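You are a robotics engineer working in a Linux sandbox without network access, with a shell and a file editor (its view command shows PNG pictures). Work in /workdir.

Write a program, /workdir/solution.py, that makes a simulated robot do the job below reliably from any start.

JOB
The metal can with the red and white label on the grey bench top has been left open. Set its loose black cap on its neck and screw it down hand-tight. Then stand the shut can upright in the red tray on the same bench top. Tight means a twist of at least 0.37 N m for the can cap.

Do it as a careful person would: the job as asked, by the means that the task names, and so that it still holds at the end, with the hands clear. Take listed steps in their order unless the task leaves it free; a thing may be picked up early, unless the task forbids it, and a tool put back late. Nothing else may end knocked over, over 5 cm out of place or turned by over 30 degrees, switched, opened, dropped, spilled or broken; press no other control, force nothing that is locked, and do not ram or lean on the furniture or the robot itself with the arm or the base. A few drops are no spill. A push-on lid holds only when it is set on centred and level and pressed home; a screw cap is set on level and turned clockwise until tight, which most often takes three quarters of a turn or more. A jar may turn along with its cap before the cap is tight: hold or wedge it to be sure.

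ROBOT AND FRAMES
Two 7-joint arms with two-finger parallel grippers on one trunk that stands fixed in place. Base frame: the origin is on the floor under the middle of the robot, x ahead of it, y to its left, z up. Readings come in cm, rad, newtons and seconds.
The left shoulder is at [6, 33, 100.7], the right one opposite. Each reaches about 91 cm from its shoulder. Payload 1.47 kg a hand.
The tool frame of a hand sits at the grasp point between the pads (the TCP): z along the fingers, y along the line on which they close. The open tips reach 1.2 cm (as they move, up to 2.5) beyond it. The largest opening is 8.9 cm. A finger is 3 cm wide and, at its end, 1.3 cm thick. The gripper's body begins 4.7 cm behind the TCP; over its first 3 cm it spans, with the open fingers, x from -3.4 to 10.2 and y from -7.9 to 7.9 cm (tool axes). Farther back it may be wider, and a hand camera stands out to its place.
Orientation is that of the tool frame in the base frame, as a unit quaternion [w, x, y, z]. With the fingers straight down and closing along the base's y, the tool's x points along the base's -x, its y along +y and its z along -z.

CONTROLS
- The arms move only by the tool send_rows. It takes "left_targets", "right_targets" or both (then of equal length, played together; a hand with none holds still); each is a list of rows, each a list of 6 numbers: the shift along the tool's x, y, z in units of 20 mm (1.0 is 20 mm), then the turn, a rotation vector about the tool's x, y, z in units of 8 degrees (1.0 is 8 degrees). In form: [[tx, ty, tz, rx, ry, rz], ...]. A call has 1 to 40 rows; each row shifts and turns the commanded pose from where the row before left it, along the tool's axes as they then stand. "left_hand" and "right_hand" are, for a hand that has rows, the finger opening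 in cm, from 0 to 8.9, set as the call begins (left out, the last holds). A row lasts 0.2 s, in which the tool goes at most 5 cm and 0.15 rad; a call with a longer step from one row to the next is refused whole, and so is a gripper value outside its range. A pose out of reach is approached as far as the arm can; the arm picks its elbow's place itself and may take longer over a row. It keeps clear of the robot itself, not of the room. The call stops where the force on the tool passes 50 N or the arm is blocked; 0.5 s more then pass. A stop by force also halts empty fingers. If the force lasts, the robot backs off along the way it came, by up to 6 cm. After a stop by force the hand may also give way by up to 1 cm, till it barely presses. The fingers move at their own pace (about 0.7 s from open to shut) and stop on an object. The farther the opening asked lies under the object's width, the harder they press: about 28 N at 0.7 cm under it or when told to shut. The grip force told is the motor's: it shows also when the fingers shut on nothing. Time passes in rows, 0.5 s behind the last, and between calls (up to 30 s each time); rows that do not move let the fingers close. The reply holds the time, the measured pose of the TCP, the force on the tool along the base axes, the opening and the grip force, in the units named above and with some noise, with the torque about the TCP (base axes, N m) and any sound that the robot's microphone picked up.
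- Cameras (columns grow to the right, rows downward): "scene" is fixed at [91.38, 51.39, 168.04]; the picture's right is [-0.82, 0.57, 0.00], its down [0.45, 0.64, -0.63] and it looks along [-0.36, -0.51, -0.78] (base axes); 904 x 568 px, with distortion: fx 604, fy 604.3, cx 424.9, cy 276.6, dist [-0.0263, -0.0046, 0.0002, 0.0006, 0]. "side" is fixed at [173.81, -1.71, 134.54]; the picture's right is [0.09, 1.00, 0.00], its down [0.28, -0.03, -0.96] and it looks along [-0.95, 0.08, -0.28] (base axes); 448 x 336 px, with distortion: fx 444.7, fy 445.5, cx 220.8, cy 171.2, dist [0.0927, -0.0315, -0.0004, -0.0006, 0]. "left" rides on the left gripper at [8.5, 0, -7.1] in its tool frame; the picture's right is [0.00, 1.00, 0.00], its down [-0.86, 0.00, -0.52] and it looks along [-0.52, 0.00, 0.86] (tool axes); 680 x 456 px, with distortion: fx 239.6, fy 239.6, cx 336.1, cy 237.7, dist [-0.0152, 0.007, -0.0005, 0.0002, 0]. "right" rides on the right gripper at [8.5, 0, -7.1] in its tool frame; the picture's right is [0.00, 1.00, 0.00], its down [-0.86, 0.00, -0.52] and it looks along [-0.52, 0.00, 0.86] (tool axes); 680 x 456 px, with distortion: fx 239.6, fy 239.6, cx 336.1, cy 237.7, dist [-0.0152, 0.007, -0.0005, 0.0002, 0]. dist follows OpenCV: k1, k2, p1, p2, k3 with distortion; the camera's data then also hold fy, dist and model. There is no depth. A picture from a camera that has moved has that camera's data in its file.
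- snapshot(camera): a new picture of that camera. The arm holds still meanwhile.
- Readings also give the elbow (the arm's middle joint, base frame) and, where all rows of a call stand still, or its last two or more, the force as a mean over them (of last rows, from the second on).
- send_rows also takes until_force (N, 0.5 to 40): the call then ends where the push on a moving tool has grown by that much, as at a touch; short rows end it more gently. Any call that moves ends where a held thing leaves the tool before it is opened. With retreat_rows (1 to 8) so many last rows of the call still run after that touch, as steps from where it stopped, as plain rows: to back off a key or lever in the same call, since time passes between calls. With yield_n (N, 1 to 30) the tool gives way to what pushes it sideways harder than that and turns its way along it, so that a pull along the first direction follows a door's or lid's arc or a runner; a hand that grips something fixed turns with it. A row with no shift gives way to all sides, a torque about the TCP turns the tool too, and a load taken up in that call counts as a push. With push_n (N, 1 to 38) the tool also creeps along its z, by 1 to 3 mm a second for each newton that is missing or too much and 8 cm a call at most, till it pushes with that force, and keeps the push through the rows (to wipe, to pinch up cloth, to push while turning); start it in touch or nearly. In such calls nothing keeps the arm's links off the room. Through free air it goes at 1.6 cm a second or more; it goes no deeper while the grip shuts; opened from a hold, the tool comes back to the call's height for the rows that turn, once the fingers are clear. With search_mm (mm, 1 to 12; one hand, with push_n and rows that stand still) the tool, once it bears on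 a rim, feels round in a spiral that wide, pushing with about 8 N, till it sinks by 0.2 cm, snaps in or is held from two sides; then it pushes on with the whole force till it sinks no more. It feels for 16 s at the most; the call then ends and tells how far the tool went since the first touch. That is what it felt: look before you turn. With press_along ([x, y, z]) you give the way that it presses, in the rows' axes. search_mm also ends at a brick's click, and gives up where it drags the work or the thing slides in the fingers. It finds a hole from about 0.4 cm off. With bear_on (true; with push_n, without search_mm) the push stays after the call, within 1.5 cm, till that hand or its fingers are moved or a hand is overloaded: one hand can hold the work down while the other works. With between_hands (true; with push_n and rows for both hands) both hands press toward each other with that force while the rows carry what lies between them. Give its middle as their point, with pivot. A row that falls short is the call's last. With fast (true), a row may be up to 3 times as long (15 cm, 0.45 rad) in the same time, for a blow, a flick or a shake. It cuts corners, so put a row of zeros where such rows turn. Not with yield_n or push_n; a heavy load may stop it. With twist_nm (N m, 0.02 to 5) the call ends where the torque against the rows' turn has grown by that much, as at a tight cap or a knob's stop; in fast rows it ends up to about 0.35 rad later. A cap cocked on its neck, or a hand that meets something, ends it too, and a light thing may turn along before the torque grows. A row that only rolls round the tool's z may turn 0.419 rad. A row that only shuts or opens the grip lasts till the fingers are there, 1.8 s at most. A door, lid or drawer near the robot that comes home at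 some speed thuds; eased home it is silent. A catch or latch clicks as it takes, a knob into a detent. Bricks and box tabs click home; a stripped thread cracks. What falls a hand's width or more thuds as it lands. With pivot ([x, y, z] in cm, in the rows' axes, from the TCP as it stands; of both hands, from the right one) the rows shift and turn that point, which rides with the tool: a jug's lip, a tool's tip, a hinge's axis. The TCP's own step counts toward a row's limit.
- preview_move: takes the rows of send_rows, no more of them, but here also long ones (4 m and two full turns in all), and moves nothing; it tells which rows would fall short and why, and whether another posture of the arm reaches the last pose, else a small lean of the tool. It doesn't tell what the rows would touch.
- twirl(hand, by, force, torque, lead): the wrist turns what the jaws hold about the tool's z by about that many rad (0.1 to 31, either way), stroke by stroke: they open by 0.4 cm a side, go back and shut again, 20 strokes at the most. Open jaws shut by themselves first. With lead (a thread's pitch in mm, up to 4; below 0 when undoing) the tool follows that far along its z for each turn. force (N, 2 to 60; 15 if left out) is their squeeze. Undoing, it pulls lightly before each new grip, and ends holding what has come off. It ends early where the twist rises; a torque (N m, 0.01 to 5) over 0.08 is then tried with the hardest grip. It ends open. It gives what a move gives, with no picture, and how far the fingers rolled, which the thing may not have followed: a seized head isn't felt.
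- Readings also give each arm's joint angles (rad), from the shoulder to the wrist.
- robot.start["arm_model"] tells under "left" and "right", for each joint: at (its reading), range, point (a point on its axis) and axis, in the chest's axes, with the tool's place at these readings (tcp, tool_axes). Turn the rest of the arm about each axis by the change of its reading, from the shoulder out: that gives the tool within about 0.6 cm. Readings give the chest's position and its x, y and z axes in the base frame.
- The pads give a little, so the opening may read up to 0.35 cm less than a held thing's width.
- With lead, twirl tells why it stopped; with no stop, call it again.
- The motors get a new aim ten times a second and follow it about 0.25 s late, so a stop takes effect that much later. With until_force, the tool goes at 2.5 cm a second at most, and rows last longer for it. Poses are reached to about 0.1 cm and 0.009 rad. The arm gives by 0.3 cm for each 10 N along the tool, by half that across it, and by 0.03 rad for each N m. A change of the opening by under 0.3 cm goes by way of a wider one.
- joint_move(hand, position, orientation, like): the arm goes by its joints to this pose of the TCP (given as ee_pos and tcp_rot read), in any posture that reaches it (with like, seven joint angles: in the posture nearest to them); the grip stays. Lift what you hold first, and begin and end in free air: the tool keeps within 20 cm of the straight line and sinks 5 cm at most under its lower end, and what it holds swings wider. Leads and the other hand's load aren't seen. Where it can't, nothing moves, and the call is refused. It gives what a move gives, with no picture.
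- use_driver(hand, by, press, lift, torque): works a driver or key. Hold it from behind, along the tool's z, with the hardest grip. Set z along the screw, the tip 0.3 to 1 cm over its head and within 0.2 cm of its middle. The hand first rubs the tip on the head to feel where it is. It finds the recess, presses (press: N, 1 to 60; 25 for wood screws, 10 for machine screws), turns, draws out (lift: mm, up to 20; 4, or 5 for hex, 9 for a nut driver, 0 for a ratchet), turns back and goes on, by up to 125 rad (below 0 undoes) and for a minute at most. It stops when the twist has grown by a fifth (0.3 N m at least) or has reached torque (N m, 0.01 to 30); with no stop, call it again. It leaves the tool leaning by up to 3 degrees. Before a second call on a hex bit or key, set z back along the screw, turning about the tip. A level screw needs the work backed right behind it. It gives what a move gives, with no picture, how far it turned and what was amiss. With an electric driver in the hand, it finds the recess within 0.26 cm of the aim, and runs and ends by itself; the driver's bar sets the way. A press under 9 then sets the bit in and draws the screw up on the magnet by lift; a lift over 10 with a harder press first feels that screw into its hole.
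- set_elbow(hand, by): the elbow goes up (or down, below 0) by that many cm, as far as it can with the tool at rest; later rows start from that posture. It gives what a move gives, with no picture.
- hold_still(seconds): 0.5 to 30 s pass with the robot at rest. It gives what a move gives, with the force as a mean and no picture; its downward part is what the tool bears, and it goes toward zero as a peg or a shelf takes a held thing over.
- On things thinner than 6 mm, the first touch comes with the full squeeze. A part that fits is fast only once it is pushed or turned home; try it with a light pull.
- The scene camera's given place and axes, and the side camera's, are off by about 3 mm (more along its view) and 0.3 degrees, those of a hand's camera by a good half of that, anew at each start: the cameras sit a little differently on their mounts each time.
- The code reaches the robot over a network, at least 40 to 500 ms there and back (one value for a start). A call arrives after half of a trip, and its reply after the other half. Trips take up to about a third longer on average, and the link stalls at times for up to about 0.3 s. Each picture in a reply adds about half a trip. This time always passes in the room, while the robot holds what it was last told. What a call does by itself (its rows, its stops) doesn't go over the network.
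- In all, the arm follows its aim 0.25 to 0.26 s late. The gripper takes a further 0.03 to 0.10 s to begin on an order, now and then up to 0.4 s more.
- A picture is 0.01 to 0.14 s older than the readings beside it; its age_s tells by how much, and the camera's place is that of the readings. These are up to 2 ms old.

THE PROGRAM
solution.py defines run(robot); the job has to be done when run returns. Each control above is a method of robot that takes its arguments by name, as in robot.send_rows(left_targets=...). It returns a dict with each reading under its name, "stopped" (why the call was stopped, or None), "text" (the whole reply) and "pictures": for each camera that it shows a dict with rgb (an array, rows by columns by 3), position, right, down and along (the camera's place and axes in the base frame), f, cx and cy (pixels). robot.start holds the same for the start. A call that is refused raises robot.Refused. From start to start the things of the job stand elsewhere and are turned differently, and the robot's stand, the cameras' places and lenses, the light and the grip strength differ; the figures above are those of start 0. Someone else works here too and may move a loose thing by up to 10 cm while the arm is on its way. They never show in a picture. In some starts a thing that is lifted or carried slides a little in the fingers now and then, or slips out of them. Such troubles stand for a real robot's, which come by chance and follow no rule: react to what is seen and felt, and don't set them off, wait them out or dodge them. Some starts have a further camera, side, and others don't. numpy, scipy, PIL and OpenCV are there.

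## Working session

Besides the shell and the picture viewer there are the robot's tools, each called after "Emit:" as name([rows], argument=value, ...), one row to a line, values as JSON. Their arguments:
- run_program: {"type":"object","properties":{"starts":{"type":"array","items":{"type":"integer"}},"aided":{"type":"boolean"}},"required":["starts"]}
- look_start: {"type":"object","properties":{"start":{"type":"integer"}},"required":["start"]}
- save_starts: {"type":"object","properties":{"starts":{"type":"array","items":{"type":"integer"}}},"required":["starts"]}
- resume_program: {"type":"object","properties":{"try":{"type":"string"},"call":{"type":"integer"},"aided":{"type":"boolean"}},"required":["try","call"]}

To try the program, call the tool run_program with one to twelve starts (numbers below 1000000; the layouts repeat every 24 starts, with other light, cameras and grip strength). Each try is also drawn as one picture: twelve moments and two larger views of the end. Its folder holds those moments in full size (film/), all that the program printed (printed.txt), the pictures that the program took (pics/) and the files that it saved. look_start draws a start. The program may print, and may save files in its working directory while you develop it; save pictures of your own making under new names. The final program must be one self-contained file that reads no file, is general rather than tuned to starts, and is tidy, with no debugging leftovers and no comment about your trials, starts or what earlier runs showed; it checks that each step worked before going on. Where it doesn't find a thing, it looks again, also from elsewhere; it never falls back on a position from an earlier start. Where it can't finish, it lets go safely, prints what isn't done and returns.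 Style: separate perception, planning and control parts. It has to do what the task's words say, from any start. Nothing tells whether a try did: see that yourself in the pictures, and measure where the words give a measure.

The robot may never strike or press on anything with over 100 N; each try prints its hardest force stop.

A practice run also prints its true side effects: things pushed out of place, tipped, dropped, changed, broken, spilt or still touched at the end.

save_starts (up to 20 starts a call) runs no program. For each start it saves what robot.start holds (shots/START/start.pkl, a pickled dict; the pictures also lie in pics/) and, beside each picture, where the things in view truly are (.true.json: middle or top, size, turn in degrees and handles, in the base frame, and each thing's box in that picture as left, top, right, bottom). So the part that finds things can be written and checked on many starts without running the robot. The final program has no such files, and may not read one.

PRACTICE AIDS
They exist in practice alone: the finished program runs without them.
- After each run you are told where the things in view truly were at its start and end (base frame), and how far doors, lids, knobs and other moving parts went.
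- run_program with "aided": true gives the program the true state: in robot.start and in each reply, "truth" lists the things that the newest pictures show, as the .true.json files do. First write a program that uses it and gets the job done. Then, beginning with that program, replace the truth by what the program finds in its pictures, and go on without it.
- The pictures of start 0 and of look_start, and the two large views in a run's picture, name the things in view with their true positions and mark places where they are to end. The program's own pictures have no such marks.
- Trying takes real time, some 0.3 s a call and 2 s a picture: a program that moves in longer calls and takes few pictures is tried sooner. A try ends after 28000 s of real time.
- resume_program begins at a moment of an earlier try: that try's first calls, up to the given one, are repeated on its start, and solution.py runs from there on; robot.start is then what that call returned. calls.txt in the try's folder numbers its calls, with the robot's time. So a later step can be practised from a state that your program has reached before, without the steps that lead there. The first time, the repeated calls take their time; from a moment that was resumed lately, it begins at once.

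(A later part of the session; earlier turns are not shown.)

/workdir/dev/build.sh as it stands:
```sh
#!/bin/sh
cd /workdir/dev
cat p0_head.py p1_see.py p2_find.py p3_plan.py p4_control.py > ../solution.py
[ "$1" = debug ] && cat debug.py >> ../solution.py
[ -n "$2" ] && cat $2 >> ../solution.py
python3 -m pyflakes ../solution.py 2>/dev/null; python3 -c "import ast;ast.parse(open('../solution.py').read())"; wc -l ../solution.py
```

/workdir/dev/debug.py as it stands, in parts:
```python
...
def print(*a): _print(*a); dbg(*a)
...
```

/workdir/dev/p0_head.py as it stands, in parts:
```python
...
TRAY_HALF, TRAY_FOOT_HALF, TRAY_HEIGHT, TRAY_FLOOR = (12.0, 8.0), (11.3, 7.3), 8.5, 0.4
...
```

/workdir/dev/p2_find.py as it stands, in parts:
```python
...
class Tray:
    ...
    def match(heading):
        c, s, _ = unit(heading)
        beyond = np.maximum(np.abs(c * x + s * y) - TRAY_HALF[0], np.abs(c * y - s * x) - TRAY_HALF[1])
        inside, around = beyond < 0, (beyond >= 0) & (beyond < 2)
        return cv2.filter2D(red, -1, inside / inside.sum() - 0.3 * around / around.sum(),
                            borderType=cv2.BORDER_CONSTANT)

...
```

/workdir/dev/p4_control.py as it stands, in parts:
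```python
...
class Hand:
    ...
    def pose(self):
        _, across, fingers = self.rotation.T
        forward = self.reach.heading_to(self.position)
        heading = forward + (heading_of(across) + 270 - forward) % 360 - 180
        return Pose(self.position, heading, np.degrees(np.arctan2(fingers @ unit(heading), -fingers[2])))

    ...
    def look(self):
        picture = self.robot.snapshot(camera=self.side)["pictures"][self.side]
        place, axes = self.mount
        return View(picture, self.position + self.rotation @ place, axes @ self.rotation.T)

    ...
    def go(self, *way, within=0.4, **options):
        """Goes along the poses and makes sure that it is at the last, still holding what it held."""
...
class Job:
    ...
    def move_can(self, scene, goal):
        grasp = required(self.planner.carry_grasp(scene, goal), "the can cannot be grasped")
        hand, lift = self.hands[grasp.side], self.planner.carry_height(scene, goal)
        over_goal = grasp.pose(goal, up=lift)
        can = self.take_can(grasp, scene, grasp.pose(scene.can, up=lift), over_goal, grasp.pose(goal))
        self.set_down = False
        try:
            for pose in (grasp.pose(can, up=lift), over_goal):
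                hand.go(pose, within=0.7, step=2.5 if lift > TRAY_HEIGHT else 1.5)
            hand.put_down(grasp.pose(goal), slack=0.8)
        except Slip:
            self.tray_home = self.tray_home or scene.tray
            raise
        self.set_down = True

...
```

View /workdir/runs/031_start322/film.png

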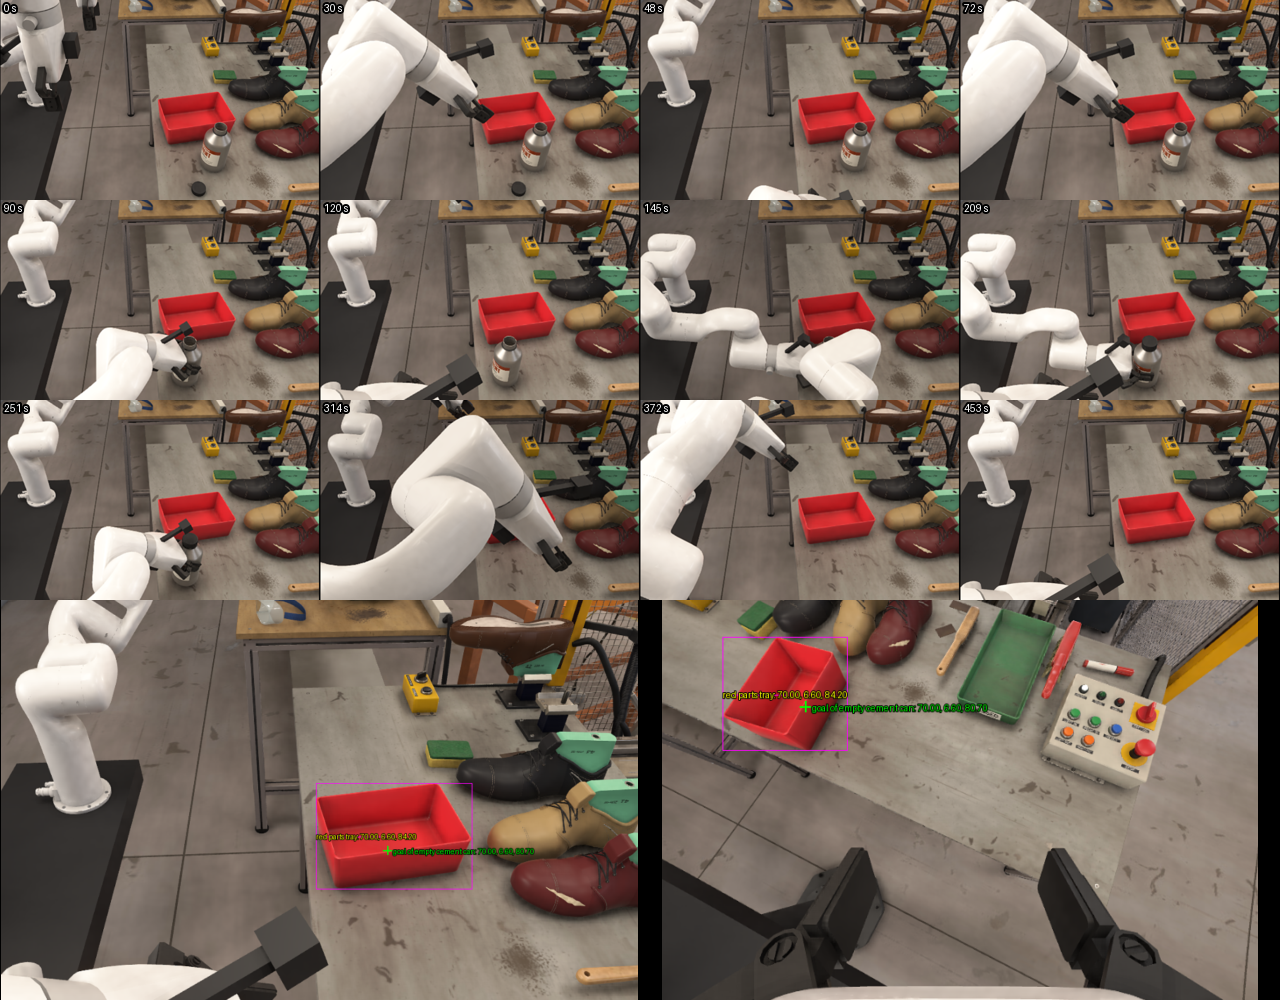

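```bash
cd /workdir/runs/031_start322 && ls . film pics | head -80; cut -c1-220 calls.txt | sed -n 90,175p
```

```text
.:
calls.txt
film
film.png
pics
printed.txt
solution.py

film:
00_0s.png
01_30s.png
02_48s.png
03_72s.png
04_90s.png
05_120s.png
06_145s.png
07_209s.png
08_251s.png
09_314s.png
10_372s.png
11_453s.png

pics:
000_left.json
000_left.png
000_right.json
000_right.png
000_scene.json
000_scene.png
000_side.json
000_side.png
010_right.json
010_right.png
011_left.json
011_left.png
017_right.json
017_right.png
020_right.json
020_right.png
043_right.json
043_right.png
044_left.json
044_left.png
050_right.json
050_right.png
052_right.json
052_right.png
076_right.json
076_right.png
077_left.json
077_left.png
081_right.json
081_right.png
082_left.json
082_left.png
088_left.json
088_left.png
091_left.json
091_left.png
099_right.json
099_right.png
101_right.json
101_right.png
104_right.json
104_right.png
115_right.json
115_right.png
124_right.json
124_right.png
141_right.json
141_right.png
142_left.json
142_left.png
148_right.json
148_right.png
150_right.json
150_right.png
171_right.json
171_right.png
172_left.json
90 157.5 s send_rows
91 165.6 s send_rows
92 165.6 s snapshot
93 167.1 s send_rows
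94 170.9 s send_rows
95 171.6 s send_rows
96 197.6 s twirl
97 198.7 s send_rows
98 200.3 s send_rows
99 201.7 s send_rows
100 201.7 s snapshot
101 203.2 s send_rows
102 204.9 s send_rows
103 205.7 s send_rows
104 208.9 s send_rows
105 209.7 s joint_move
106 211.1 s set_elbow
107 212.5 s send_rows
108 214.2 s send_rows
109 216.0 s send_rows
110 221.1 s send_rows
111 225.6 s joint_move
112 227.0 s set_elbow
113 229.7 s send_rows
114 232.2 s send_rows
115 232.3 s snapshot
116 232.5 s snapshot
117 238.7 s send_rows
118 239.9 s send_rows
119 239.9 s preview_move
120 241.2 s send_rows
121 241.3 s snapshot
122 242.8 s send_rows
123 242.8 s snapshot
124 243.8 s send_rows
125 244.5 s send_rows
126 247.9 s send_rows
127 248.7 s send_rows
128 250.4 s send_rows
129 251.4 s send_rows
130 253.6 s send_rows
131 254.7 s send_rows
132 256.1 s send_rows
133 257.8 s send_rows
134 259.0 s send_rows
135 262.4 s send_rows
136 263.8 s joint_move
137 265.1 s set_elbow
138 266.6 s joint_move
139 268.1 s set_elbow
140 270.6 s send_rows
141 273.0 s send_rows
142 273.1 s snapshot
143 273.2 s snapshot
144 278.3 s send_rows
145 279.6 s send_rows
146 279.7 s preview_move
147 280.9 s send_rows
148 280.9 s snapshot
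149 282.2 s send_rows
150 282.3 s snapshot
151 283.2 s send_rows
152 286.6 s send_rows
153 287.4 s send_rows
154 288.9 s send_rows
155 290.5 s send_rows
156 291.7 s send_rows
157 293.4 s send_rows
158 295.2 s send_rows
159 296.0 s send_rows
160 299.6 s send_rows
161 301.0 s joint_move
162 302.3 s set_elbow
163 304.0 s joint_move
164 305.4 s set_elbow
165 308.1 s send_rows
166 310.5 s send_rows
167 310.5 s snapshot
168 310.7 s snapshot
169 314.4 s send_rows
170 316.4 s send_rows
171 316.4 s snapshot
172 316.6 s snapshot
173 323.4 s send_rows
174 325.1 s send_rows
175 325.2 s snapshot
```

```bash
cd /workdir/dev && cp ../solution.py ../dev/final_v1.py && cat debug.py && cat slips.py && ./build.sh debug
```

```text
# ---- development wrapper
import pickle, time, traceback
np.set_printoptions(precision=2, suppress=True, linewidth=200)
_LOG = []
_OUT = open('log.txt', 'w'); _print = print
def dbg(*a): _print(*a, file=_OUT, flush=True)
def print(*a): _print(*a); dbg(*a)
class _Spy:
    def __init__(s, robot):
        s.r = robot; s.start = robot.start; s.Refused = robot.Refused; s.known = {}; s.n = 0; s.last = dict(robot.start); s.said = {}
        s.note(robot.start)
    def note(s, rep):
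        for t in rep.get('truth', []) or []:
            if 'can' in t['name'] or 'red parts' in t['name']:
                s.known[t['name']] = t
                key = (t['centre'], t.get('tilt'), t.get('yaw'))
                old = s.said.get(t['name'])
                if old is None or np.abs(np.subtract(old[0], key[0])).max() > 0.15 or abs((old[1] or 0) - (key[1] or 0)) > 1 or abs(((old[2] or 0) - (key[2] or 0) + 180) % 360 - 180) > 2:
                    s.said[t['name']] = key; dbg('        TRUE', t['name'][-8:], *key)
    def __getattr__(s, name):
        def f(**kw):
            s.n += 1
            rep = getattr(s.r, name)(**kw)
            if name == 'snapshot':
                p = dict(rep['pictures'][kw['camera']]); p['rgb'] = cv2.imencode('.png', p['rgb'])[1]
                dbg(f'  #{s.n} snap', kw['camera']); s.note(rep)
                _LOG.append(dict(n=s.n, cam=kw['camera'], pic=p, truth=dict(s.known), read={k: v for k, v in s.last.items() if k.startswith(('left_', 'right_'))}))
                return rep
            if name == 'preview_move':
                s.n -= 1; dbg('      preview', rep['text'][:300].replace('\n', ' ')); return rep
            s.last = rep
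            h = kw.get('hand') or ('left' if 'left_targets' in kw else 'right')
            opts = {k: v for k, v in kw.items() if not k.endswith('targets') and k not in ('hand', 'position', 'orientation', 'like')}
            extra = [l for l in rep['text'].split('\n') if 'sound' in l.lower() or 'heard' in l.lower() or name == 'twirl' and not l.startswith(('left_', 'right_', 'chest', 't:'))]
            dbg(f"  #{s.n} [{rep['t']:.0f}] {h[0]} {name[:5]} {len(kw.get(h + '_targets', []))} {opts or ''} p={np.array(rep[h + '_ee_pos'])} F={np.array(rep[h + '_wrist_force']).round(0)} Tz={rep[h + '_torque'][2]} w={rep[h + '_width']} q={np.array(rep[h + '_joint angles']).round(1)} ez={rep[h + '_elbow'][2]:.0f} {str(rep['stopped'] or '')[:90]} {extra or ''}")
            s.note(rep)
            return rep
        return f
def _traced(name):
    g = globals()[name]
    def f(*a, **k):
        t0 = time.process_time(); out = g(*a, **k)
        dbg(f'      {name} ->', out, f'({time.process_time() - t0:.1f}s)')
        return out
    globals()[name] = f
for _n in ('read_scene', 'find_bench_height', 'cap_foot_height', 'refine_can_from_side', 'find_thing', 'find_tray', 'tray_has_moved'): _traced(_n)
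def _step(name):
    g = getattr(Job, name)
    def f(*a, **k):
        dbg('==', name); return g(*a, **k)
    setattr(Job, name, f)
for _n in [n for n in ('survey', 'move_can', 'move_cap', 'move_tray', 'take_can', 'take_cap', 'seat_cap', 'screw_cap', 'clear_hands', 'right_can', 'turn_cap_over') if hasattr(Job, n)]: _step(_n)
_run = run
def run(robot):
    try:
        (globals().get('experiment') or _run)(_Spy(robot))
    finally:
        pickle.dump(dict(log=_LOG, start={k: v for k, v in robot.start.items() if k != 'truth'}), open('data.pkl', 'wb'))
import re,glob,sys,numpy as np
for d in sorted(glob.glob('/workdir/runs/'+sys.argv[1])):
    try: L=open(d+'/log.txt').read().split('\n')
    except: continue
    step='';out=[];held={}
    for i,l in enumerate(L):
        if l.startswith('== '): 
            if l[3:] in('move_can','take_cap','survey','screw_cap','move_cap'): step=l[3:]
            continue
        m=re.match(r"  #(\d+) \[(\d+)\] (\w) send_ (\d+) (\{.*?\})? ?p=\[(.*?)\].* w=([\d.]+) ",l)
        if not m: continue
        n,t,h,rows,opt,p,w=m.groups(); p=np.array(p.split(),float); w=float(w); opt=opt or ''
        if "hand': 0.0" in opt and step in('move_can','take_cap'): held[h]=(p,w,int(t),step); continue
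        if h in held:
            p0,w0,t0,s=held[h]
            if "_hand'" in opt:
                if s=='move_can':
                    dz=p[2]-p0[2]; 
                    if dz>0.75 or w<0: out.append(f'can slide {dz:.1f} (#{n})')
                del held[h]
            elif w<w0-0.6:
                out.append(f"{s} w {w0}->{w} at #{n} {int(t)-t0}s moved {np.round(p-p0,1)} of {rows} rows {re.findall('row [0-9]+',l)}"); del held[h]
    if out: print(d.split('/')[-1],*out,sep='\n     ')
1404 ../solution.py
```

Emit:
run_program(starts=[322], aided=true)

```text
start 322: the program ran to its end; ended at 436 s after 219 calls; force stops 0; side effects: stock tipped; stock was dropped, not set down; picture: runs/032_start322/film.png
truly, at the start (base frame, cm): empty cement can middle [73.4, -10.2, 88.4], turned -84.0 degrees; red parts tray middle [70.0, 6.5, 84.2], turned 8.0 degrees
truly, at the end (base frame, cm): empty cement can middle [75.6, -10.3, 84.0], turned -72.0 degrees; red parts tray middle [70.0, 6.5, 84.2], turned 8.0 degrees
truly, parts that move: left in button slides from 0 (shut) to 4 (open) mm: -0 at the start, -0 to -0 on the way, -0 at the end; left out button slides from 0 (shut) to 4 (open) mm: -0 at the start, -0 to -0 on the way, -0 at the end; right out button slides from 0 (shut) to 4 (open) mm: -0 at the start, -0 to -0 on the way, -0 at the end; right in button slides from 0 (shut) to 4 (open) mm: -0 at the start, -0 to -0 on the way, -0 at the end; enabling button slides from 0 (shut) to 4 (open) mm: -0 at the start, -0 to -0 on the way, -0 at the end
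Setback: what the right hand held has slipped
The cap is tightened to 0.66 N m.
Setback: what the right hand held has slipped
Setback: what the right hand held has slipped
Setback: could not find the can, its cap or the tray
Setback: could not find the can, its cap or the tray
Setback: could not find the can, its cap or the tray
Not done: the can is shut tight, but it does not stand in the tray.
```

```bash
cd /workdir/runs/032_start322 && cut -c1-250 log.txt | grep -v preview | grep -v "find_t" | sed -n 1,330p | awk '/== move_can/{c++} c>=1' | sed -e 's/q=\[.*\] ez=[0-9]*//' | grep -v "joint\|set_e" | head -250
```

```text
== move_can
== take_can
  #34 [69] l send_ 9  p=[ 49.83  48.04 117.97] F=[-0.  0.  1.] Tz=0.05 w=8.87   
  #35 [71] r send_ 4  p=[ 62.08 -13.97 109.61] F=[ 0. -0.  0.] Tz=-0.01 w=8.87   
  #36 [72] r send_ 3 {'right_hand': 8.9} p=[ 62.11 -14.1  101.76] F=[ 0.  0. -0.] Tz=-0.01 w=8.87   
  #37 snap right
      refine_can_from_side -> [ 73.64 -10.12  79.85] (0.0s)
  #38 [73] r send_ 3 {'right_hand': 8.9} p=[ 65.28 -12.95  95.93] F=[ 0. -1.  1.] Tz=0.02 w=8.87   
  #39 snap right
      refine_can_from_side -> [ 73.68 -10.22  79.85] (0.0s)
      tray_has_moved -> False (0.0s)
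  #40 [74] r send_ 2  p=[ 67.63 -12.26  93.97] F=[-1.  0. -0.] Tz=-0.04 w=8.87   
  #41 [78] r send_ 7 {'until_force': 4} p=[ 73.18 -10.39  89.87] F=[ 0. -1.  1.] Tz=0.01 w=8.87   
  #42 [80] r send_ 4 {'right_hand': 0.0} p=[ 73.17 -10.39  89.89] F=[ 0. -0. -0.] Tz=0.04 w=7.71   
  #43 [80] r send_ 1  p=[ 73.06 -10.39  91.42] F=[0. 0. 0.] Tz=0.0 w=7.71   
        TRUE ment can [73.8, -10.2, 88.4] 0 -85.0
  #44 [83] r send_ 8  p=[ 62.47 -14.31  91.42] F=[2. 1. 4.] Tz=-0.01 w=7.71   
        TRUE ment can [63.2, -14.1, 88.4] 1 -85.0
  #45 [84] r send_ 5 {'until_force': 3} p=[ 62.39 -14.35  91.41] F=[-0.  0.  1.] Tz=0.02 w=7.71  stopped in row 2 (right hand): the force on the tool changed by as much as was asked; the  
  #46 [85] r send_ 3 {'right_hand': 8.9} p=[ 62.41 -14.36  91.41] F=[-1.  0. -1.] Tz=-0.03 w=8.87   
== clear_hands
  #47 [87] r send_ 6  p=[ 56.29 -16.48  95.94] F=[0. 0. 0.] Tz=0.02 w=8.87   
  #48 [88] r send_ 3  p=[ 56.46 -16.53 104.97] F=[ 0. -1. -1.] Tz=-0.01 w=8.87   
  #49 [91] r send_ 12 {'right_hand': 8.9} p=[ 49.78 -48.   117.95] F=[0. 0. 0.] Tz=0.03 w=8.87   
== survey
  #54 [99] r send_ 10  p=[ 54.12 -19.84 115.98] F=[ 0.  1. -1.] Tz=0.0 w=8.87   
  #55 [102] l send_ 9  p=[ 54.16  24.07 115.98] F=[-0.  0. -0.] Tz=-0.03 w=8.87   
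  #56 snap right
  #57 snap left
      read_scene -> None (1.4s)
  #58 [105] r send_ 6  p=[ 65.91 -32.15 116.18] F=[-0. -0. -1.] Tz=0.0 w=8.87   
  #59 [107] l send_ 7  p=[ 51.84  43.96 116.08] F=[ 1.  0. -0.] Tz=0.02 w=8.87   
  #60 snap right
  #61 snap left
      read_scene -> Scene(bench=np.float64(79.84680148493122), edge=55.0, tray=Tray(centre=array([70.01,  6.61, 79.93]), heading=np.float64(188.07805555841307)), can=array([ 63.17, -14.03,  79.85]), cap=array([ 64.88, -29.73,  79.85])) (2.5s)
== take_can
  #62 [112] r send_ 8  p=[ 50.05 -48.07 117.99] F=[ 0.  0. -1.] Tz=0.03 w=8.87   
  #64 [118] l send_ 4 {'left_hand': 8.9} p=[ 49.32 -13.96 100.58] F=[-0. -0. -0.] Tz=0.0 w=8.87   
  #65 snap left
      refine_can_from_side -> [ 63.   -14.11  79.85] (0.0s)
  #66 [120] l send_ 5 {'left_hand': 8.9} p=[ 52.95 -13.95  87.85] F=[-0.  0. -0.] Tz=0.0 w=8.87   
  #67 snap left
      refine_can_from_side -> [ 62.84 -14.1   79.86] (0.0s)
      tray_has_moved -> False (0.1s)
  #68 [121] l send_ 1  p=[ 55.93 -13.91  87.92] F=[ 0. -1.  0.] Tz=-0.02 w=8.87   
  #69 [122] l send_ 1  p=[ 55.9  -14.23  87.65] F=[ 0.  1. -1.] Tz=0.0 w=8.87   
  #70 [125] l send_ 7 {'until_force': 4} p=[ 62.8  -14.24  86.83] F=[ 1. -0. -0.] Tz=-0.01 w=8.87   
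  #71 [126] l send_ 4 {'left_hand': 0.0} p=[ 62.8  -14.19  86.91] F=[-0.  0.  3.] Tz=-0.01 w=7.86   
  #72 [130] r send_ 11  p=[ 60.74 -22.22 109.92] F=[-1. -0.  0.] Tz=0.04 w=8.87   
  #73 [132] r send_ 4  p=[ 60.58 -22.36 102.23] F=[0. 1. 1.] Tz=-0.02 w=8.87   
  #74 snap right
== take_cap
  #75 [136] r send_ 16 {'right_hand': 6.2} p=[ 64.91 -29.68 102.07] F=[-0. -0.  0.] Tz=-0.03 w=6.21   
  #76 snap right
  #77 [139] r send_ 8  p=[ 64.95 -29.72  87.28] F=[ 0.  0. -0.] Tz=-0.01 w=6.21   
  #78 snap right
  #79 [142] r send_ 10 {'until_force': 3} p=[ 64.83 -29.9   82.53] F=[ 0. -0.  0.] Tz=-0.01 w=6.21   
  #80 [143] r send_ 6 {'until_force': 3} p=[ 64.92 -29.87  82.06] F=[ 0. -0.  1.] Tz=0.0 w=6.21  stopped in row 4 (right hand): the force on the tool changed by as much as was asked; the  
  #81 [144] r send_ 1  p=[ 64.86 -29.87  82.42] F=[-0. -0.  0.] Tz=0.01 w=6.21   
  #82 [146] r send_ 4 {'right_hand': 0.0} p=[ 64.87 -29.86  82.44] F=[-1.  0. -0.] Tz=-0.03 w=4.13   
  #83 [148] r send_ 11  p=[ 63.3  -14.13 100.75] F=[-0.  0. -0.] Tz=-0.01 w=4.13   
        TRUE can cap [63.3, -14.2, 99.1] 0 -82.0
== seat_cap
  #84 [150] r send_ 6 {'until_force': 3} p=[ 62.99 -14.17  99.28] F=[-0.  0. -0.] Tz=0.0 w=4.13  stopped in row 5 (right hand): the force on the tool changed by as much as was asked; the  
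        TRUE can cap [63.0, -14.2, 97.6] 0 -82.0
  #85 [168] r send_ 5 {'push_n': 8, 'search_mm': 5} p=[ 63.45 -14.29  98.33] F=[-5.  6.  7.] Tz=-0.04 w=4.13   
        TRUE ment can [63.4, -14.1, 88.4] 1 -85.0
        TRUE can cap [63.5, -14.3, 96.7] 1 -81.0
  #86 snap right
      cap_foot_height -> 95.95851038476074 (0.0s)
  #87 [170] r send_ 3 {'right_hand': 6.2} p=[ 63.31 -14.25  98.33] F=[-0.  0.  1.] Tz=0.03 w=6.23   
        TRUE ment can [63.1, -14.2, 88.4] 0 -85.0
        TRUE can cap [63.2, -14.2, 96.7] 0 -81.0
== screw_cap
  #88 [174] r send_ 16  p=[ 63.45 -14.8   97.6 ] F=[-0. -0. -0.] Tz=-0.02 w=6.23   
  #89 [175] r send_ 2  p=[ 63.21 -14.26  98.24] F=[-0. -1. -0.] Tz=0.03 w=6.23   
  #90 [201] r twirl 0 {'by': 6.283185307179586, 'force': 20, 'torque': 0.3, 'lead': 4} p=[ 63.08 -14.29  97.88] F=[-0. -0. -0.] Tz=-0.02 w=6.18  the twist at the wrist rose to the torque asked for ['finger
        TRUE ment can [63.0, -14.2, 88.4] 0 -76.0
        TRUE can cap [63.0, -14.2, 96.4] 0 23.0
  #91 [202] r send_ 3 {'right_hand': 6.2} p=[ 63.07 -14.26  97.87] F=[ 0. -0. -0.] Tz=0.03 w=6.18   
  #92 [204] r send_ 4 {'right_hand': 0.0} p=[ 63.05 -14.21  97.91] F=[-0. -1.  0.] Tz=-0.05 w=4.13   
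  #93 [205] r send_ 4  p=[ 63.07 -14.22  97.91] F=[-0. -0. -0.] Tz=0.66 w=4.13   
  #94 snap right
      cap_foot_height -> 95.62734306238315 (0.0s)
  #95 [207] r send_ 3 {'right_hand': 6.2} p=[ 63.06 -14.22  97.91] F=[ 1.  1. -0.] Tz=0.0 w=6.2   
The cap is tightened to 0.66 N m.
== clear_hands
  #96 [209] r send_ 6  p=[ 63.13 -14.23 105.92] F=[ 1. -0. -0.] Tz=0.03 w=6.2   
  #97 [210] r send_ 1  p=[ 63.12 -14.25 105.9 ] F=[-1. -0.  0.] Tz=-0.03 w=6.2   
  #98 [213] r send_ 13 {'right_hand': 8.9} p=[ 49.87 -47.87 117.93] F=[0. 1. 0.] Tz=-0.01 w=8.88   
  #101 [216] l send_ 3 {'left_hand': 8.9} p=[ 62.79 -14.2   86.88] F=[-1.  0.  0.] Tz=0.0 w=8.87   
  #102 [218] l send_ 6  p=[ 54.87 -14.16  87.84] F=[ 0. -0.  1.] Tz=-0.03 w=8.87   
  #103 [220] l send_ 6  p=[ 54.89 -14.08 104.97] F=[0. 0. 0.] Tz=0.01 w=8.87   
  #104 [225] l send_ 22 {'left_hand': 8.9} p=[ 50.02  47.9  118.33] F=[-0. -1. -1.] Tz=0.01 w=8.87   
== survey
  #107 [234] r send_ 10  p=[ 54.24 -19.97 116.  ] F=[ 0.  0. -1.] Tz=-0.03 w=8.88   
  #108 [236] l send_ 9  p=[ 53.93  24.05 116.  ] F=[ 0. -0.  0.] Tz=0.01 w=8.87   
  #109 snap right
  #110 snap left
      read_scene -> Scene(bench=np.float64(79.99000000000001), edge=55.0, tray=Tray(centre=array([69.96,  6.55, 79.92]), heading=np.float64(8.143547919460008)), can=array([ 63.06, -14.22,  79.99]), cap=None) (1.3s)
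== move_can
== take_can
  #111 [240] l send_ 9  p=[ 49.81  48.05 117.96] F=[ 0. -0.  0.] Tz=0.03 w=8.87   
  #112 [242] r send_ 4  p=[ 52.72 -20.72 110.08] F=[-1.  1.  0.] Tz=-0.04 w=8.88   
  #113 [243] r send_ 3 {'right_hand': 8.9} p=[ 52.95 -20.6  101.69] F=[ 1. -0.  0.] Tz=-0.01 w=8.88   
  #114 snap right
      refine_can_from_side -> [ 63.18 -14.08  79.98] (0.0s)
  #115 [244] r send_ 3 {'right_hand': 8.9} p=[ 55.63 -18.68  95.94] F=[ 0.  1. -0.] Tz=-0.01 w=8.88   
  #116 snap right
      refine_can_from_side -> [ 63.15 -14.08  79.98] (0.0s)
      tray_has_moved -> False (0.0s)
  #117 [246] r send_ 2  p=[ 57.75 -17.38  94.19] F=[ 0. -0.  0.] Tz=-0.01 w=8.88   
  #118 [249] r send_ 7 {'until_force': 4} p=[ 62.6  -14.27  90.11] F=[-0.  0.  1.] Tz=-0.02 w=8.88   
  #119 [250] r send_ 4 {'right_hand': 0.0} p=[ 62.6  -14.28  90.13] F=[-0. -1. -1.] Tz=0.01 w=7.78   
  #120 [253] r send_ 5  p=[ 62.62 -14.47 101.17] F=[-0. -0. -0.] Tz=0.01 w=0.0  stopped in row 5 (right hand): the held thing left the tool; the commanded pose is now the 
        TRUE ment can [63.9, -13.4, 88.4] 0 -75.0
        TRUE can cap [63.9, -13.4, 96.4] 0 24.0
Setback: what the right hand held has slipped
== clear_hands
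  #121 [255] r send_ 3 {'right_hand': 6.2} p=[ 62.62 -14.47 101.17] F=[ 1. -0. -0.] Tz=0.01 w=6.24   
  #122 [256] r send_ 6  p=[ 57.04 -17.91 105.68] F=[ 0. -1. -0.] Tz=-0.02 w=6.2   
  #123 [257] r send_ 1  p=[ 57.05 -17.9  105.81] F=[0. 0. 0.] Tz=0.0 w=6.24   
  #124 [260] r send_ 12 {'right_hand': 8.9} p=[ 50.06 -48.01 117.97] F=[ 0. -1.  0.] Tz=0.01 w=8.87   
== survey
  #129 [268] r send_ 10  p=[ 54.15 -20.02 115.94] F=[-2.  0.  1.] Tz=0.04 w=8.87   
  #130 [271] l send_ 9  p=[ 53.99  24.   116.08] F=[-0. -1.  0.] Tz=0.0 w=8.87   
  #131 snap right
  #132 snap left
      read_scene -> Scene(bench=np.float64(79.99000000000001), edge=55.0, tray=Tray(centre=array([69.94,  6.64, 79.95]), heading=np.float64(8.170571479322021)), can=array([ 63.97, -13.4 ,  79.99]), cap=None) (1.4s)
== move_can
== take_can
  #133 [275] l send_ 9  p=[ 50.22  47.98 117.76] F=[ 0. -0.  1.] Tz=0.02 w=8.87   
  #134 [276] r send_ 4  p=[ 53.58 -19.64 110.09] F=[ 1.  0. -0.] Tz=0.0 w=8.87   
  #135 [278] r send_ 3 {'right_hand': 8.9} p=[ 53.79 -19.87 101.68] F=[ 0. -0. -0.] Tz=-0.02 w=8.87   
  #136 snap right
      refine_can_from_side -> [ 64.06 -13.34  79.98] (0.0s)
  #137 [279] r send_ 3 {'right_hand': 8.9} p=[ 56.64 -17.78  95.89] F=[-0. -0.  0.] Tz=0.01 w=8.87   
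  #138 snap right
      refine_can_from_side -> [ 64.03 -13.34  79.98] (0.0s)
      tray_has_moved -> False (0.0s)
  #139 [280] r send_ 1  p=[ 58.74 -16.78  94.09] F=[ 1.  1. -0.] Tz=0.0 w=8.87   
  #140 [281] r send_ 1  p=[ 58.64 -16.65  94.31] F=[ 0. -1. -1.] Tz=0.0 w=8.87   
  #141 [284] r send_ 8 {'until_force': 4} p=[ 63.36 -13.61  90.2 ] F=[-0.  0.  0.] Tz=0.06 w=8.87   
  #142 [286] r send_ 4 {'right_hand': 0.0} p=[ 63.36 -13.62  90.2 ] F=[-0.  1. -0.] Tz=0.0 w=7.74   
  #143 [287] r send_ 5  p=[ 63.55 -13.69 101.28] F=[ 0. -0. -0.] Tz=0.04 w=7.74   
        TRUE ment can [64.0, -13.7, 93.7] 2 -73.0
        TRUE can cap [63.8, -13.7, 101.7] 2 27.0
  #144 [288] r send_ 9  p=[ 64.5   -9.43 101.2 ] F=[-1.  3. -0.] Tz=-0.2 w=0.0  stopped in row 4 (right hand): the held thing left the tool; the commanded pose is now the ['heard: thud']
        TRUE ment can [75.6, -10.3, 84.0] 90 -72.0
        TRUE can cap [83.2, -7.8, 84.0] 90 107.0
Setback: what the right hand held has slipped
== clear_hands
  #145 [290] r send_ 3 {'right_hand': 6.2} p=[ 64.6  -9.8 101.3] F=[-1.  1. -0.] Tz=0.0 w=6.25   
  #146 [292] r send_ 6  p=[ 59.06 -13.35 105.98] F=[0. 1. 0.] Tz=0.03 w=6.25   
  #147 [293] r send_ 1  p=[ 59.1  -13.36 106.01] F=[-0. -1.  1.] Tz=0.0 w=6.25   
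  #148 [296] r send_ 13 {'right_hand': 8.9} p=[ 49.7  -47.82 118.1 ] F=[ 1. -1.  0.] Tz=-0.04 w=8.89   
== survey
  #153 [304] r send_ 10  p=[ 54.03 -19.99 115.98] F=[0. 0. 0.] Tz=0.02 w=8.89   
  #154 [307] l send_ 9  p=[ 54.19  24.04 115.91] F=[-0.  0.  1.] Tz=0.0 w=8.87   
  #155 snap right
  #156 snap left
      read_scene -> None (2.1s)
  #157 [311] r send_ 6  p=[ 65.89 -32.03 115.86] F=[ 1. -1.  0.] Tz=0.0 w=8.89   
  #158 [313] l send_ 7  p=[ 52.04  44.01 116.12] F=[ 1. -1.  0.] Tz=0.0 w=8.87   
  #159 snap right
  #160 snap left
      read_scene -> None (3.3s)
  #161 [319] r send_ 12  p=[ 52.21  -2.13 115.91] F=[ 1. -1.  0.] Tz=0.03 w=8.89   
  #162 [322] l send_ 6  p=[ 68.05  36.23 115.91] F=[ 0. -0. -0.] Tz=0.01 w=8.87   
  #163 snap right
  #164 snap left
      read_scene -> None (4.9s)
  #165 [331] r send_ 14  p=[ 53.98 -42.01 116.05] F=[-1. -1. -1.] Tz=0.05 w=8.89   
  #166 [334] l send_ 11  p=[ 69.83   3.9  116.13] F=[0. 0. 0.] Tz=0.0 w=8.87   
  #167 snap right
  #168 snap left
      read_scene -> None (5.1s)
Setback: could not find the can, its cap or the tray
== clear_hands
== survey
  #173 [350] r send_ 10  p=[ 54.11 -20.03 115.99] F=[-0. -1.  0.] Tz=0.07 w=8.89   
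  #174 [352] l send_ 9  p=[ 53.92  24.13 115.99] F=[ 1.  0. -0.] Tz=-0.01 w=8.87   
  #175 snap right
  #176 snap left
      read_scene -> None (1.6s)
  #177 [356] r send_ 6  p=[ 66.05 -31.94 116.04] F=[-0.  0.  1.] Tz=-0.04 w=8.89   
  #178 [358] l send_ 7  p=[ 51.8   43.91 115.9 ] F=[-0. -0.  1.] Tz=-0.01 w=8.87   
  #179 snap right
  #180 snap left
      read_scene -> None (3.0s)
  #181 [364] r send_ 12  p=[ 51.94  -1.87 115.98] F=[0. 0. 0.] Tz=0.0 w=8.89   
  #182 [367] l send_ 6  p=[ 68.11  36.37 115.91] F=[0. 0. 1.] Tz=0.04 w=8.87   
  #183 snap right
  #184 snap left
      read_scene -> None (3.8s)
  #185 [374] r send_ 14  p=[ 54.03 -41.92 116.03] F=[ 1. -0.  0.] Tz=-0.01 w=8.89   
  #186 [378] l send_ 11  p=[ 70.14   3.86 116.18] F=[ 1. -0.  1.] Tz=-0.01 w=8.87   
  #187 snap right
  #188 snap left
      read_scene -> None (5.1s)
Setback: could not find the can, its cap or the tray
== clear_hands
== survey
  #193 [394] r send_ 10  p=[ 54.1  -20.06 115.7 ] F=[ 0. -0. -0.] Tz=0.03 w=8.89   
  #194 [396] l send_ 9  p=[ 53.94  24.15 116.06] F=[-1.  0.  0.] Tz=-0.01 w=8.87   
  #195 snap right
  #196 snap left
      read_scene -> None (2.0s)
  #197 [400] r send_ 6  p=[ 65.98 -31.99 116.17] F=[ 0. -1. -0.] Tz=0.0 w=8.89   
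  #198 [402] l send_ 7  p=[ 52.24  43.97 116.01] F=[-0.  1.  0.] Tz=-0.01 w=8.87   
  #199 snap right
  #200 snap left
      read_scene -> None (2.8s)
  #201 [408] r send_ 12  p=[ 51.92  -2.16 115.88] F=[0. 0. 0.] Tz=0.02 w=8.89   
  #202 [410] l send_ 6  p=[ 68.12  35.99 115.9 ] F=[ 0. -0. -0.] Tz=0.02 w=8.87   
  #203 snap right
  #204 snap left
      read_scene -> None (4.3s)
  #205 [418] r send_ 14  p=[ 54.03 -41.68 116.27] F=[-0.  1.  0.] Tz=0.0 w=8.89   
  #206 [419] r send_ 1  p=[ 54.01 -42.07 115.93] F=[-1. -0. -1.] Tz=0.0 w=8.89   
  #207 [422] l send_ 11  p=[ 69.87   4.14 115.79] F=[ 0. -0. -1.] Tz=0.02 w=8.87   
  #208 snap right
  #209 snap left
      read_scene -> None (5.2s)
Setback: could not find the can, its cap or the tray
== clear_hands
Not done: the can is shut tight, but it does not stand in the tray.
```

```bash
cd /workdir/dev && cat > slides.py <<'EOF'
import re,glob,sys,numpy as np
# per can carry: hand rise vs. true can rise, call by call (aided runs)
for d in sorted(glob.glob('/workdir/runs/'+sys.argv[1])):
    try: L=open(d+'/log.txt').read().split('\n')
    except: continue
    if not any('TRUE' in l for l in L): continue
    step='';held=None;canz=None;ev=[];out=[]
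    recs=[]
    for l in L:
        if l.startswith('== ') and l[3:] in('move_can','take_cap','survey','screw_cap','move_cap','move_tray'): step=l[3:]
        m=re.match(r"\s+TRUE ment can \[(.*?)\] (\S+)",l)
        if m:
            c=np.array(m.group(1).split(','),float); 
            if recs: recs[-1]['can']=c; recs[-1]['tilt']=m.group(2)
            canz=c; continue
        m=re.match(r"  #(\d+) \[(\d+)\] (\w) send_ (\d+) (\{.*?\})? ?p=\[(.*?)\].* w=([\d.-]+) ",l)
        if m:
            n,t,h,rows,opt,p,w=m.groups()
            recs.append(dict(n=int(n),step=step,h=h,opt=opt or '',p=np.array(p.split(),float),w=float(w),can=canz,tilt='',rows=rows,row=re.findall('row [0-9]+',l)))
    i=0
    while i<len(recs):
        r=recs[i]
        if r['step']=='move_can' and "hand': 0.0" in r['opt'] and r['can'] is not None:
            seq=[];bad=False
            for s in recs[i+1:]:
                if "_hand'" in s['opt'] or s['h']!=r['h']: break
                slide=(s['p'][2]-r['p'][2])-(s['can'][2]-r['can'][2])
                bad|= slide>0.8 or s['w']<r['w']-0.6
                seq.append(f"[up {s['p'][2]-r['p'][2]:.1f} side {np.hypot(*(s['p']-r['p'])[:2]):.0f} slide {slide:.1f} w {s['w']:.1f} {s['tilt']} {''.join(s['row'])}]")
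            if bad: print(d.split('/')[-1],r['n'],*seq)
        i+=1
EOF
python3 slides.py '0[23]*' | cut -c1-260
```

```text
022_start12 18 [up 1.4 side 19 slide 1.4 w 7.8 0 ] [up 1.4 side 19 slide 1.4 w 7.8  row 2]
022_start17 92 [up 1.2 side 9 slide 1.2 w 7.9 0 ] [up 1.2 side 9 slide 1.2 w 7.9  row 2]
022_start17 113 [up 11.1 side 3 slide 11.1 w 0.0 0 row 9]
022_start17 135 [up 11.0 side 12 slide 10.9 w 0.0 1 row 13]
022_start19 134 [up 10.7 side 0 slide 10.7 w 0.0 0 row 8]
022_start23 16 [up 1.5 side 11 slide 1.5 w 7.8 0 ] [up 1.5 side 11 slide 1.5 w 7.8  row 2]
024_start19 121 [up 11.2 side 0 slide 11.2 w 0.0 0 row 8]
025_start35 21 [up 1.3 side 2 slide 1.2 w 7.7 0 ] [up 1.2 side 2 slide 1.2 w 7.7  row 2]
025_start35 96 [up 1.3 side 14 slide 1.3 w 7.8 0 ] [up 1.3 side 14 slide 1.3 w 7.8  row 2]
025_start35 119 [up 11.3 side 2 slide 11.3 w 0.0 0 row 8]
025_start37 94 [up 1.3 side 18 slide 1.3 w 8.0 0 ] [up 1.3 side 18 slide 1.3 w 8.0  row 2]
025_start41 19 [up 1.3 side 14 slide 1.3 w 7.8 0 ] [up 1.3 side 14 slide 1.3 w 7.8  row 2]
025_start41 121 [up 11.0 side 20 slide 8.8 w 4.1 1 ] [up 8.8 side 20 slide 8.8 w 4.1 1 row 6] [up 10.9 side 20 slide 8.8 w 4.1 1 ] [up 10.8 side 0 slide 8.8 w 4.1 1 ] [up 8.9 side 0 slide 8.9 w 4.1 1 row 6]
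025_start41 172 [up 11.0 side 20 slide 9.0 w 4.1 3 ] [up 9.1 side 20 slide 9.0 w 4.1 3 row 6] [up 11.0 side 20 slide 9.0 w 4.1 3 ] [up 11.2 side 0 slide 9.0 w 4.1 2 ] [up 9.1 side 0 slide 9.0 w 4.1 2 row 7]
025_start41 199 [up 1.4 side 16 slide 1.3 w 7.7 0 ] [up 1.3 side 16 slide 1.2 w 7.7  row 2]
025_start45 22 [up 1.5 side 18 slide 1.5 w 7.7 0 ] [up 1.5 side 18 slide 1.5 w 7.7  row 2]
026_start41 18 [up 1.2 side 0 slide 0.0 w 7.9 1 ] [up 1.1 side 14 slide 1.0 w 7.9 1 ] [up 1.0 side 14 slide 0.9 w 7.9  row 3]
026_start41 49 [up 1.2 side 0 slide 1.3 w 7.7 0 ] [up 1.2 side 2 slide 1.3 w 7.7 0 ] [up 1.2 side 2 slide 1.3 w 7.7  row 2]
026_start41 156 [up 10.9 side 0 slide 10.9 w 0.0 0 row 5]
027_start100 120 [up 11.1 side 0 slide 11.1 w 0.0 0 row 5]
027_start109 119 [up 10.9 side 0 slide -0.0 w 7.9 0 ] [up 10.9 side 20 slide 3.1 w 7.8 10 ] [up 4.2 side 20 slide 3.4 w 7.7 11 row 16] [up 10.9 side 21 slide 3.4 w 7.7 11 ] [up 11.1 side 0 slide 3.4 w 7.7 11 ] [up 11.0 side 0 slide 3.3 w 7.7  row 2]
027_start113 94 [up 1.2 side 0 slide 1.2 w 8.0 0 ] [up 1.5 side 9 slide 1.3 w 7.9 1 ] [up 1.3 side 9 slide 1.3 w 7.9 0 row 3]
027_start113 119 [up 10.9 side 0 slide 0.0 w 7.7 0 ] [up 10.8 side 20 slide 10.2 w 0.0 4 row 9]
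028_start109 146 [up 1.1 side 0 slide -0.1 w 7.8 0 ] [up 1.2 side 7 slide 1.2 w 7.7 0 ] [up 1.2 side 7 slide 1.2 w 7.7  row 2]
028_start113 94 [up 1.3 side 0 slide 0.0 w 7.9 0 ] [up 1.5 side 9 slide 1.5 w 7.9 0 ] [up 1.5 side 9 slide 1.5 w 7.9  row 2]
028_start118 45 [up 1.3 side 0 slide 1.3 w 8.0  ] [up 1.3 side 17 slide 1.3 w 7.9 0 ] [up 1.4 side 17 slide 1.4 w 7.9  row 2]
028_start118 123 [up 1.3 side 0 slide 0.0 w 7.7 1 ] [up 1.5 side 17 slide 1.5 w 7.7 1 ] [up 1.5 side 17 slide 1.5 w 7.7  row 2]
029_start124 18 [up 0.8 side 0 slide 0.0 w 7.9 0 ] [up 1.2 side 23 slide 1.2 w 8.0 0 ] [up 1.2 side 23 slide 1.2 w 8.0  row 2]
029_start124 122 [up 11.1 side 0 slide 11.1 w 0.0 0 row 5]
029_start127 18 [up 1.3 side 0 slide -0.0 w 7.9 0 ] [up 1.6 side 8 slide 1.5 w 7.9 0 ] [up 1.5 side 8 slide 1.4 w 7.9  row 2]
029_start127 99 [up 1.1 side 0 slide -0.0 w 7.8 1 ] [up 1.4 side 33 slide 1.2 w 7.7 0 ] [up 1.2 side 33 slide 1.2 w 7.7 0 row 2]
029_start137 121 [up 11.0 side 0 slide 11.0 w 0.0 0 row 5]
029_start143 92 [up 10.9 side 0 slide 10.9 w 0.0 0 row 5]
029_start143 114 [up 11.0 side 0 slide 3.1 w 7.7 6 ] [up 11.5 side 18 slide 3.1 w 7.7 1 ] [up 3.5 side 19 slide 3.1 w 7.7 1 row 18]
032_start322 42 [up 1.5 side 0 slide 1.5 w 7.7 0 ] [up 1.5 side 11 slide 1.5 w 7.7 1 ] [up 1.5 side 11 slide 1.5 w 7.7  row 2]
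032_start322 119 [up 11.0 side 0 slide 11.0 w 0.0 0 row 5]
032_start322 142 [up 11.1 side 0 slide 5.8 w 7.7 2 ] [up 11.0 side 4 slide 15.4 w 0.0 90 row 4]
```

```bash
cd /workdir/dev && cat dl.py ds.py brief.sh && python3 - <<'EOF'
import re
s=open('p4_control.py').read()
old="""            for pose in (grasp.pose(can, up=lift), over_goal):
                hand.go(pose, within=0.7, step=2.5 if lift > TRAY_HEIGHT else 1.5)
"""
new="""            step = 2.5 if lift > TRAY_HEIGHT else 1.5
            hand.go(grasp.pose(can, up=lift), within=0.7, step=step)
            hand.look()
            hand.go(over_goal, within=0.7, step=step)
"""
assert old in s
open('p4_control.v5','w').write(s)
open('p4_control.py','w').write(s.replace(old,new))
EOF
./build.sh debug
```

```text
import pickle,glob,cv2,numpy as np,json,sys
exec(open('/workdir/dev/p0_head.py').read()+open('/workdir/dev/p1_see.py').read()+open('/workdir/dev/p2_find.py').read()+open('/workdir/dev/p3_plan.py').read())
np.set_printoptions(precision=2,suppress=True,linewidth=150)
def Rof(read,h):
    return Rotation.from_quat(np.roll(read[h+'_tcp_rot'],-1)).as_matrix()
class Run:
    def __init__(s,name):
        D=pickle.load(open(glob.glob(f'/workdir/runs/{name}')[0]+'/data.pkl','rb')); s.start=D['start']; s.log={e['n']:e for e in D['log']}
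        s.mount={h:camera_mount(s.start['pictures'][h],np.array(s.start[h+'_ee_pos']),Rof(s.start,h)) for h in ('left','right')}
    def view(s,n):
        e=s.log[n]; p=dict(e['pic']); p['rgb']=cv2.imdecode(p['rgb'],1); h=e['cam']
        if h not in s.mount: return View(p)
        R=Rof(e['read'],h); m=s.mount[h]
        return View(p,np.array(e['read'][h+'_ee_pos'])+R@m[0],m[1]@R.T)
    def tcp(s,n): e=s.log[n]; return np.array(e['read'][e['cam']+'_ee_pos'])
    def true(s,n,name):
        for k,t in s.log[n]['truth'].items():
            if name in k: return t
def draw(view,outlines,box=None,scale=3,reach=3):
    im=cv2.resize(view.rgb[...,::-1],None,fx=scale,fy=scale,interpolation=cv2.INTER_CUBIC)
    for o in outlines:
        px=view.project(o.points); e,_,f=find_edge_points(view,o,reach)
        for a,b,ok in zip(px,e,f):
            cv2.circle(im,tuple(((a+.5)*scale).astype(int)),1,(0,255,0),-1)
            if ok: cv2.circle(im,tuple(((b+.5)*scale).astype(int)),1,(0,0,255),-1)
    if box is not None:
        c=view.project(box[0]); r=box[1]
        im=cv2.getRectSubPix(im,(2*r*scale,2*r*scale),tuple(map(float,(c+.5)*scale)))
    return im
"""data set of logged pictures with truth"""
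from dl import *
import os,re
def items(pattern):
    out=[]
    for d in sorted(glob.glob('/workdir/runs/'+pattern)):
        name=os.path.basename(d)
        try: r=Run(name)
        except Exception as e: continue
        for n,e in r.log.items():
            can=r.true(n,'cement'); cap=r.true(n,'cap')
            if can is None or e['cam'] not in ('left','right'): continue
            c=np.array(can['centre']); state='open'
            if cap is not None and apart(cap['centre'],c)<2.5 and cap['centre'][2]-c[2]>7:
                state='shut' if cap['tilt']<5 and cap['centre'][2]-c[2]<8.15 else 'seated' if cap['tilt']<5 and cap['centre'][2]-c[2]<8.5 else 'perched'
            if can['tilt']>5: state='down'
            R=Rof(e['read'],e['cam']); lean=np.degrees(np.arccos(np.clip(-R[2,2],-1,1)))
            out.append(dict(run=r,name=name,n=n,can=c-8.4*UP,cap=cap,state=state,tcp=r.tcp(n),lean=lean,width=e['read'][e['cam']+'_width'],cam=e['cam'],tray=r.true(n,'red')))
    return out
#!/bin/sh
for d in /workdir/runs/$1*; do echo "--- $(basename $d)"; grep -h "^Setback\|^Done\|^Not done\|tightened\|^== move\|^== seat\|^== stand\|^== right\|^== turn\|search_mm\|Error\|Traceback" $d/log.txt | cut -c1-150 | sed 's/^  #[0-9]* \[[0-9]*\] r send_ 5//' | tr '\n' '|' ; echo; done
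1406 ../solution.py
```

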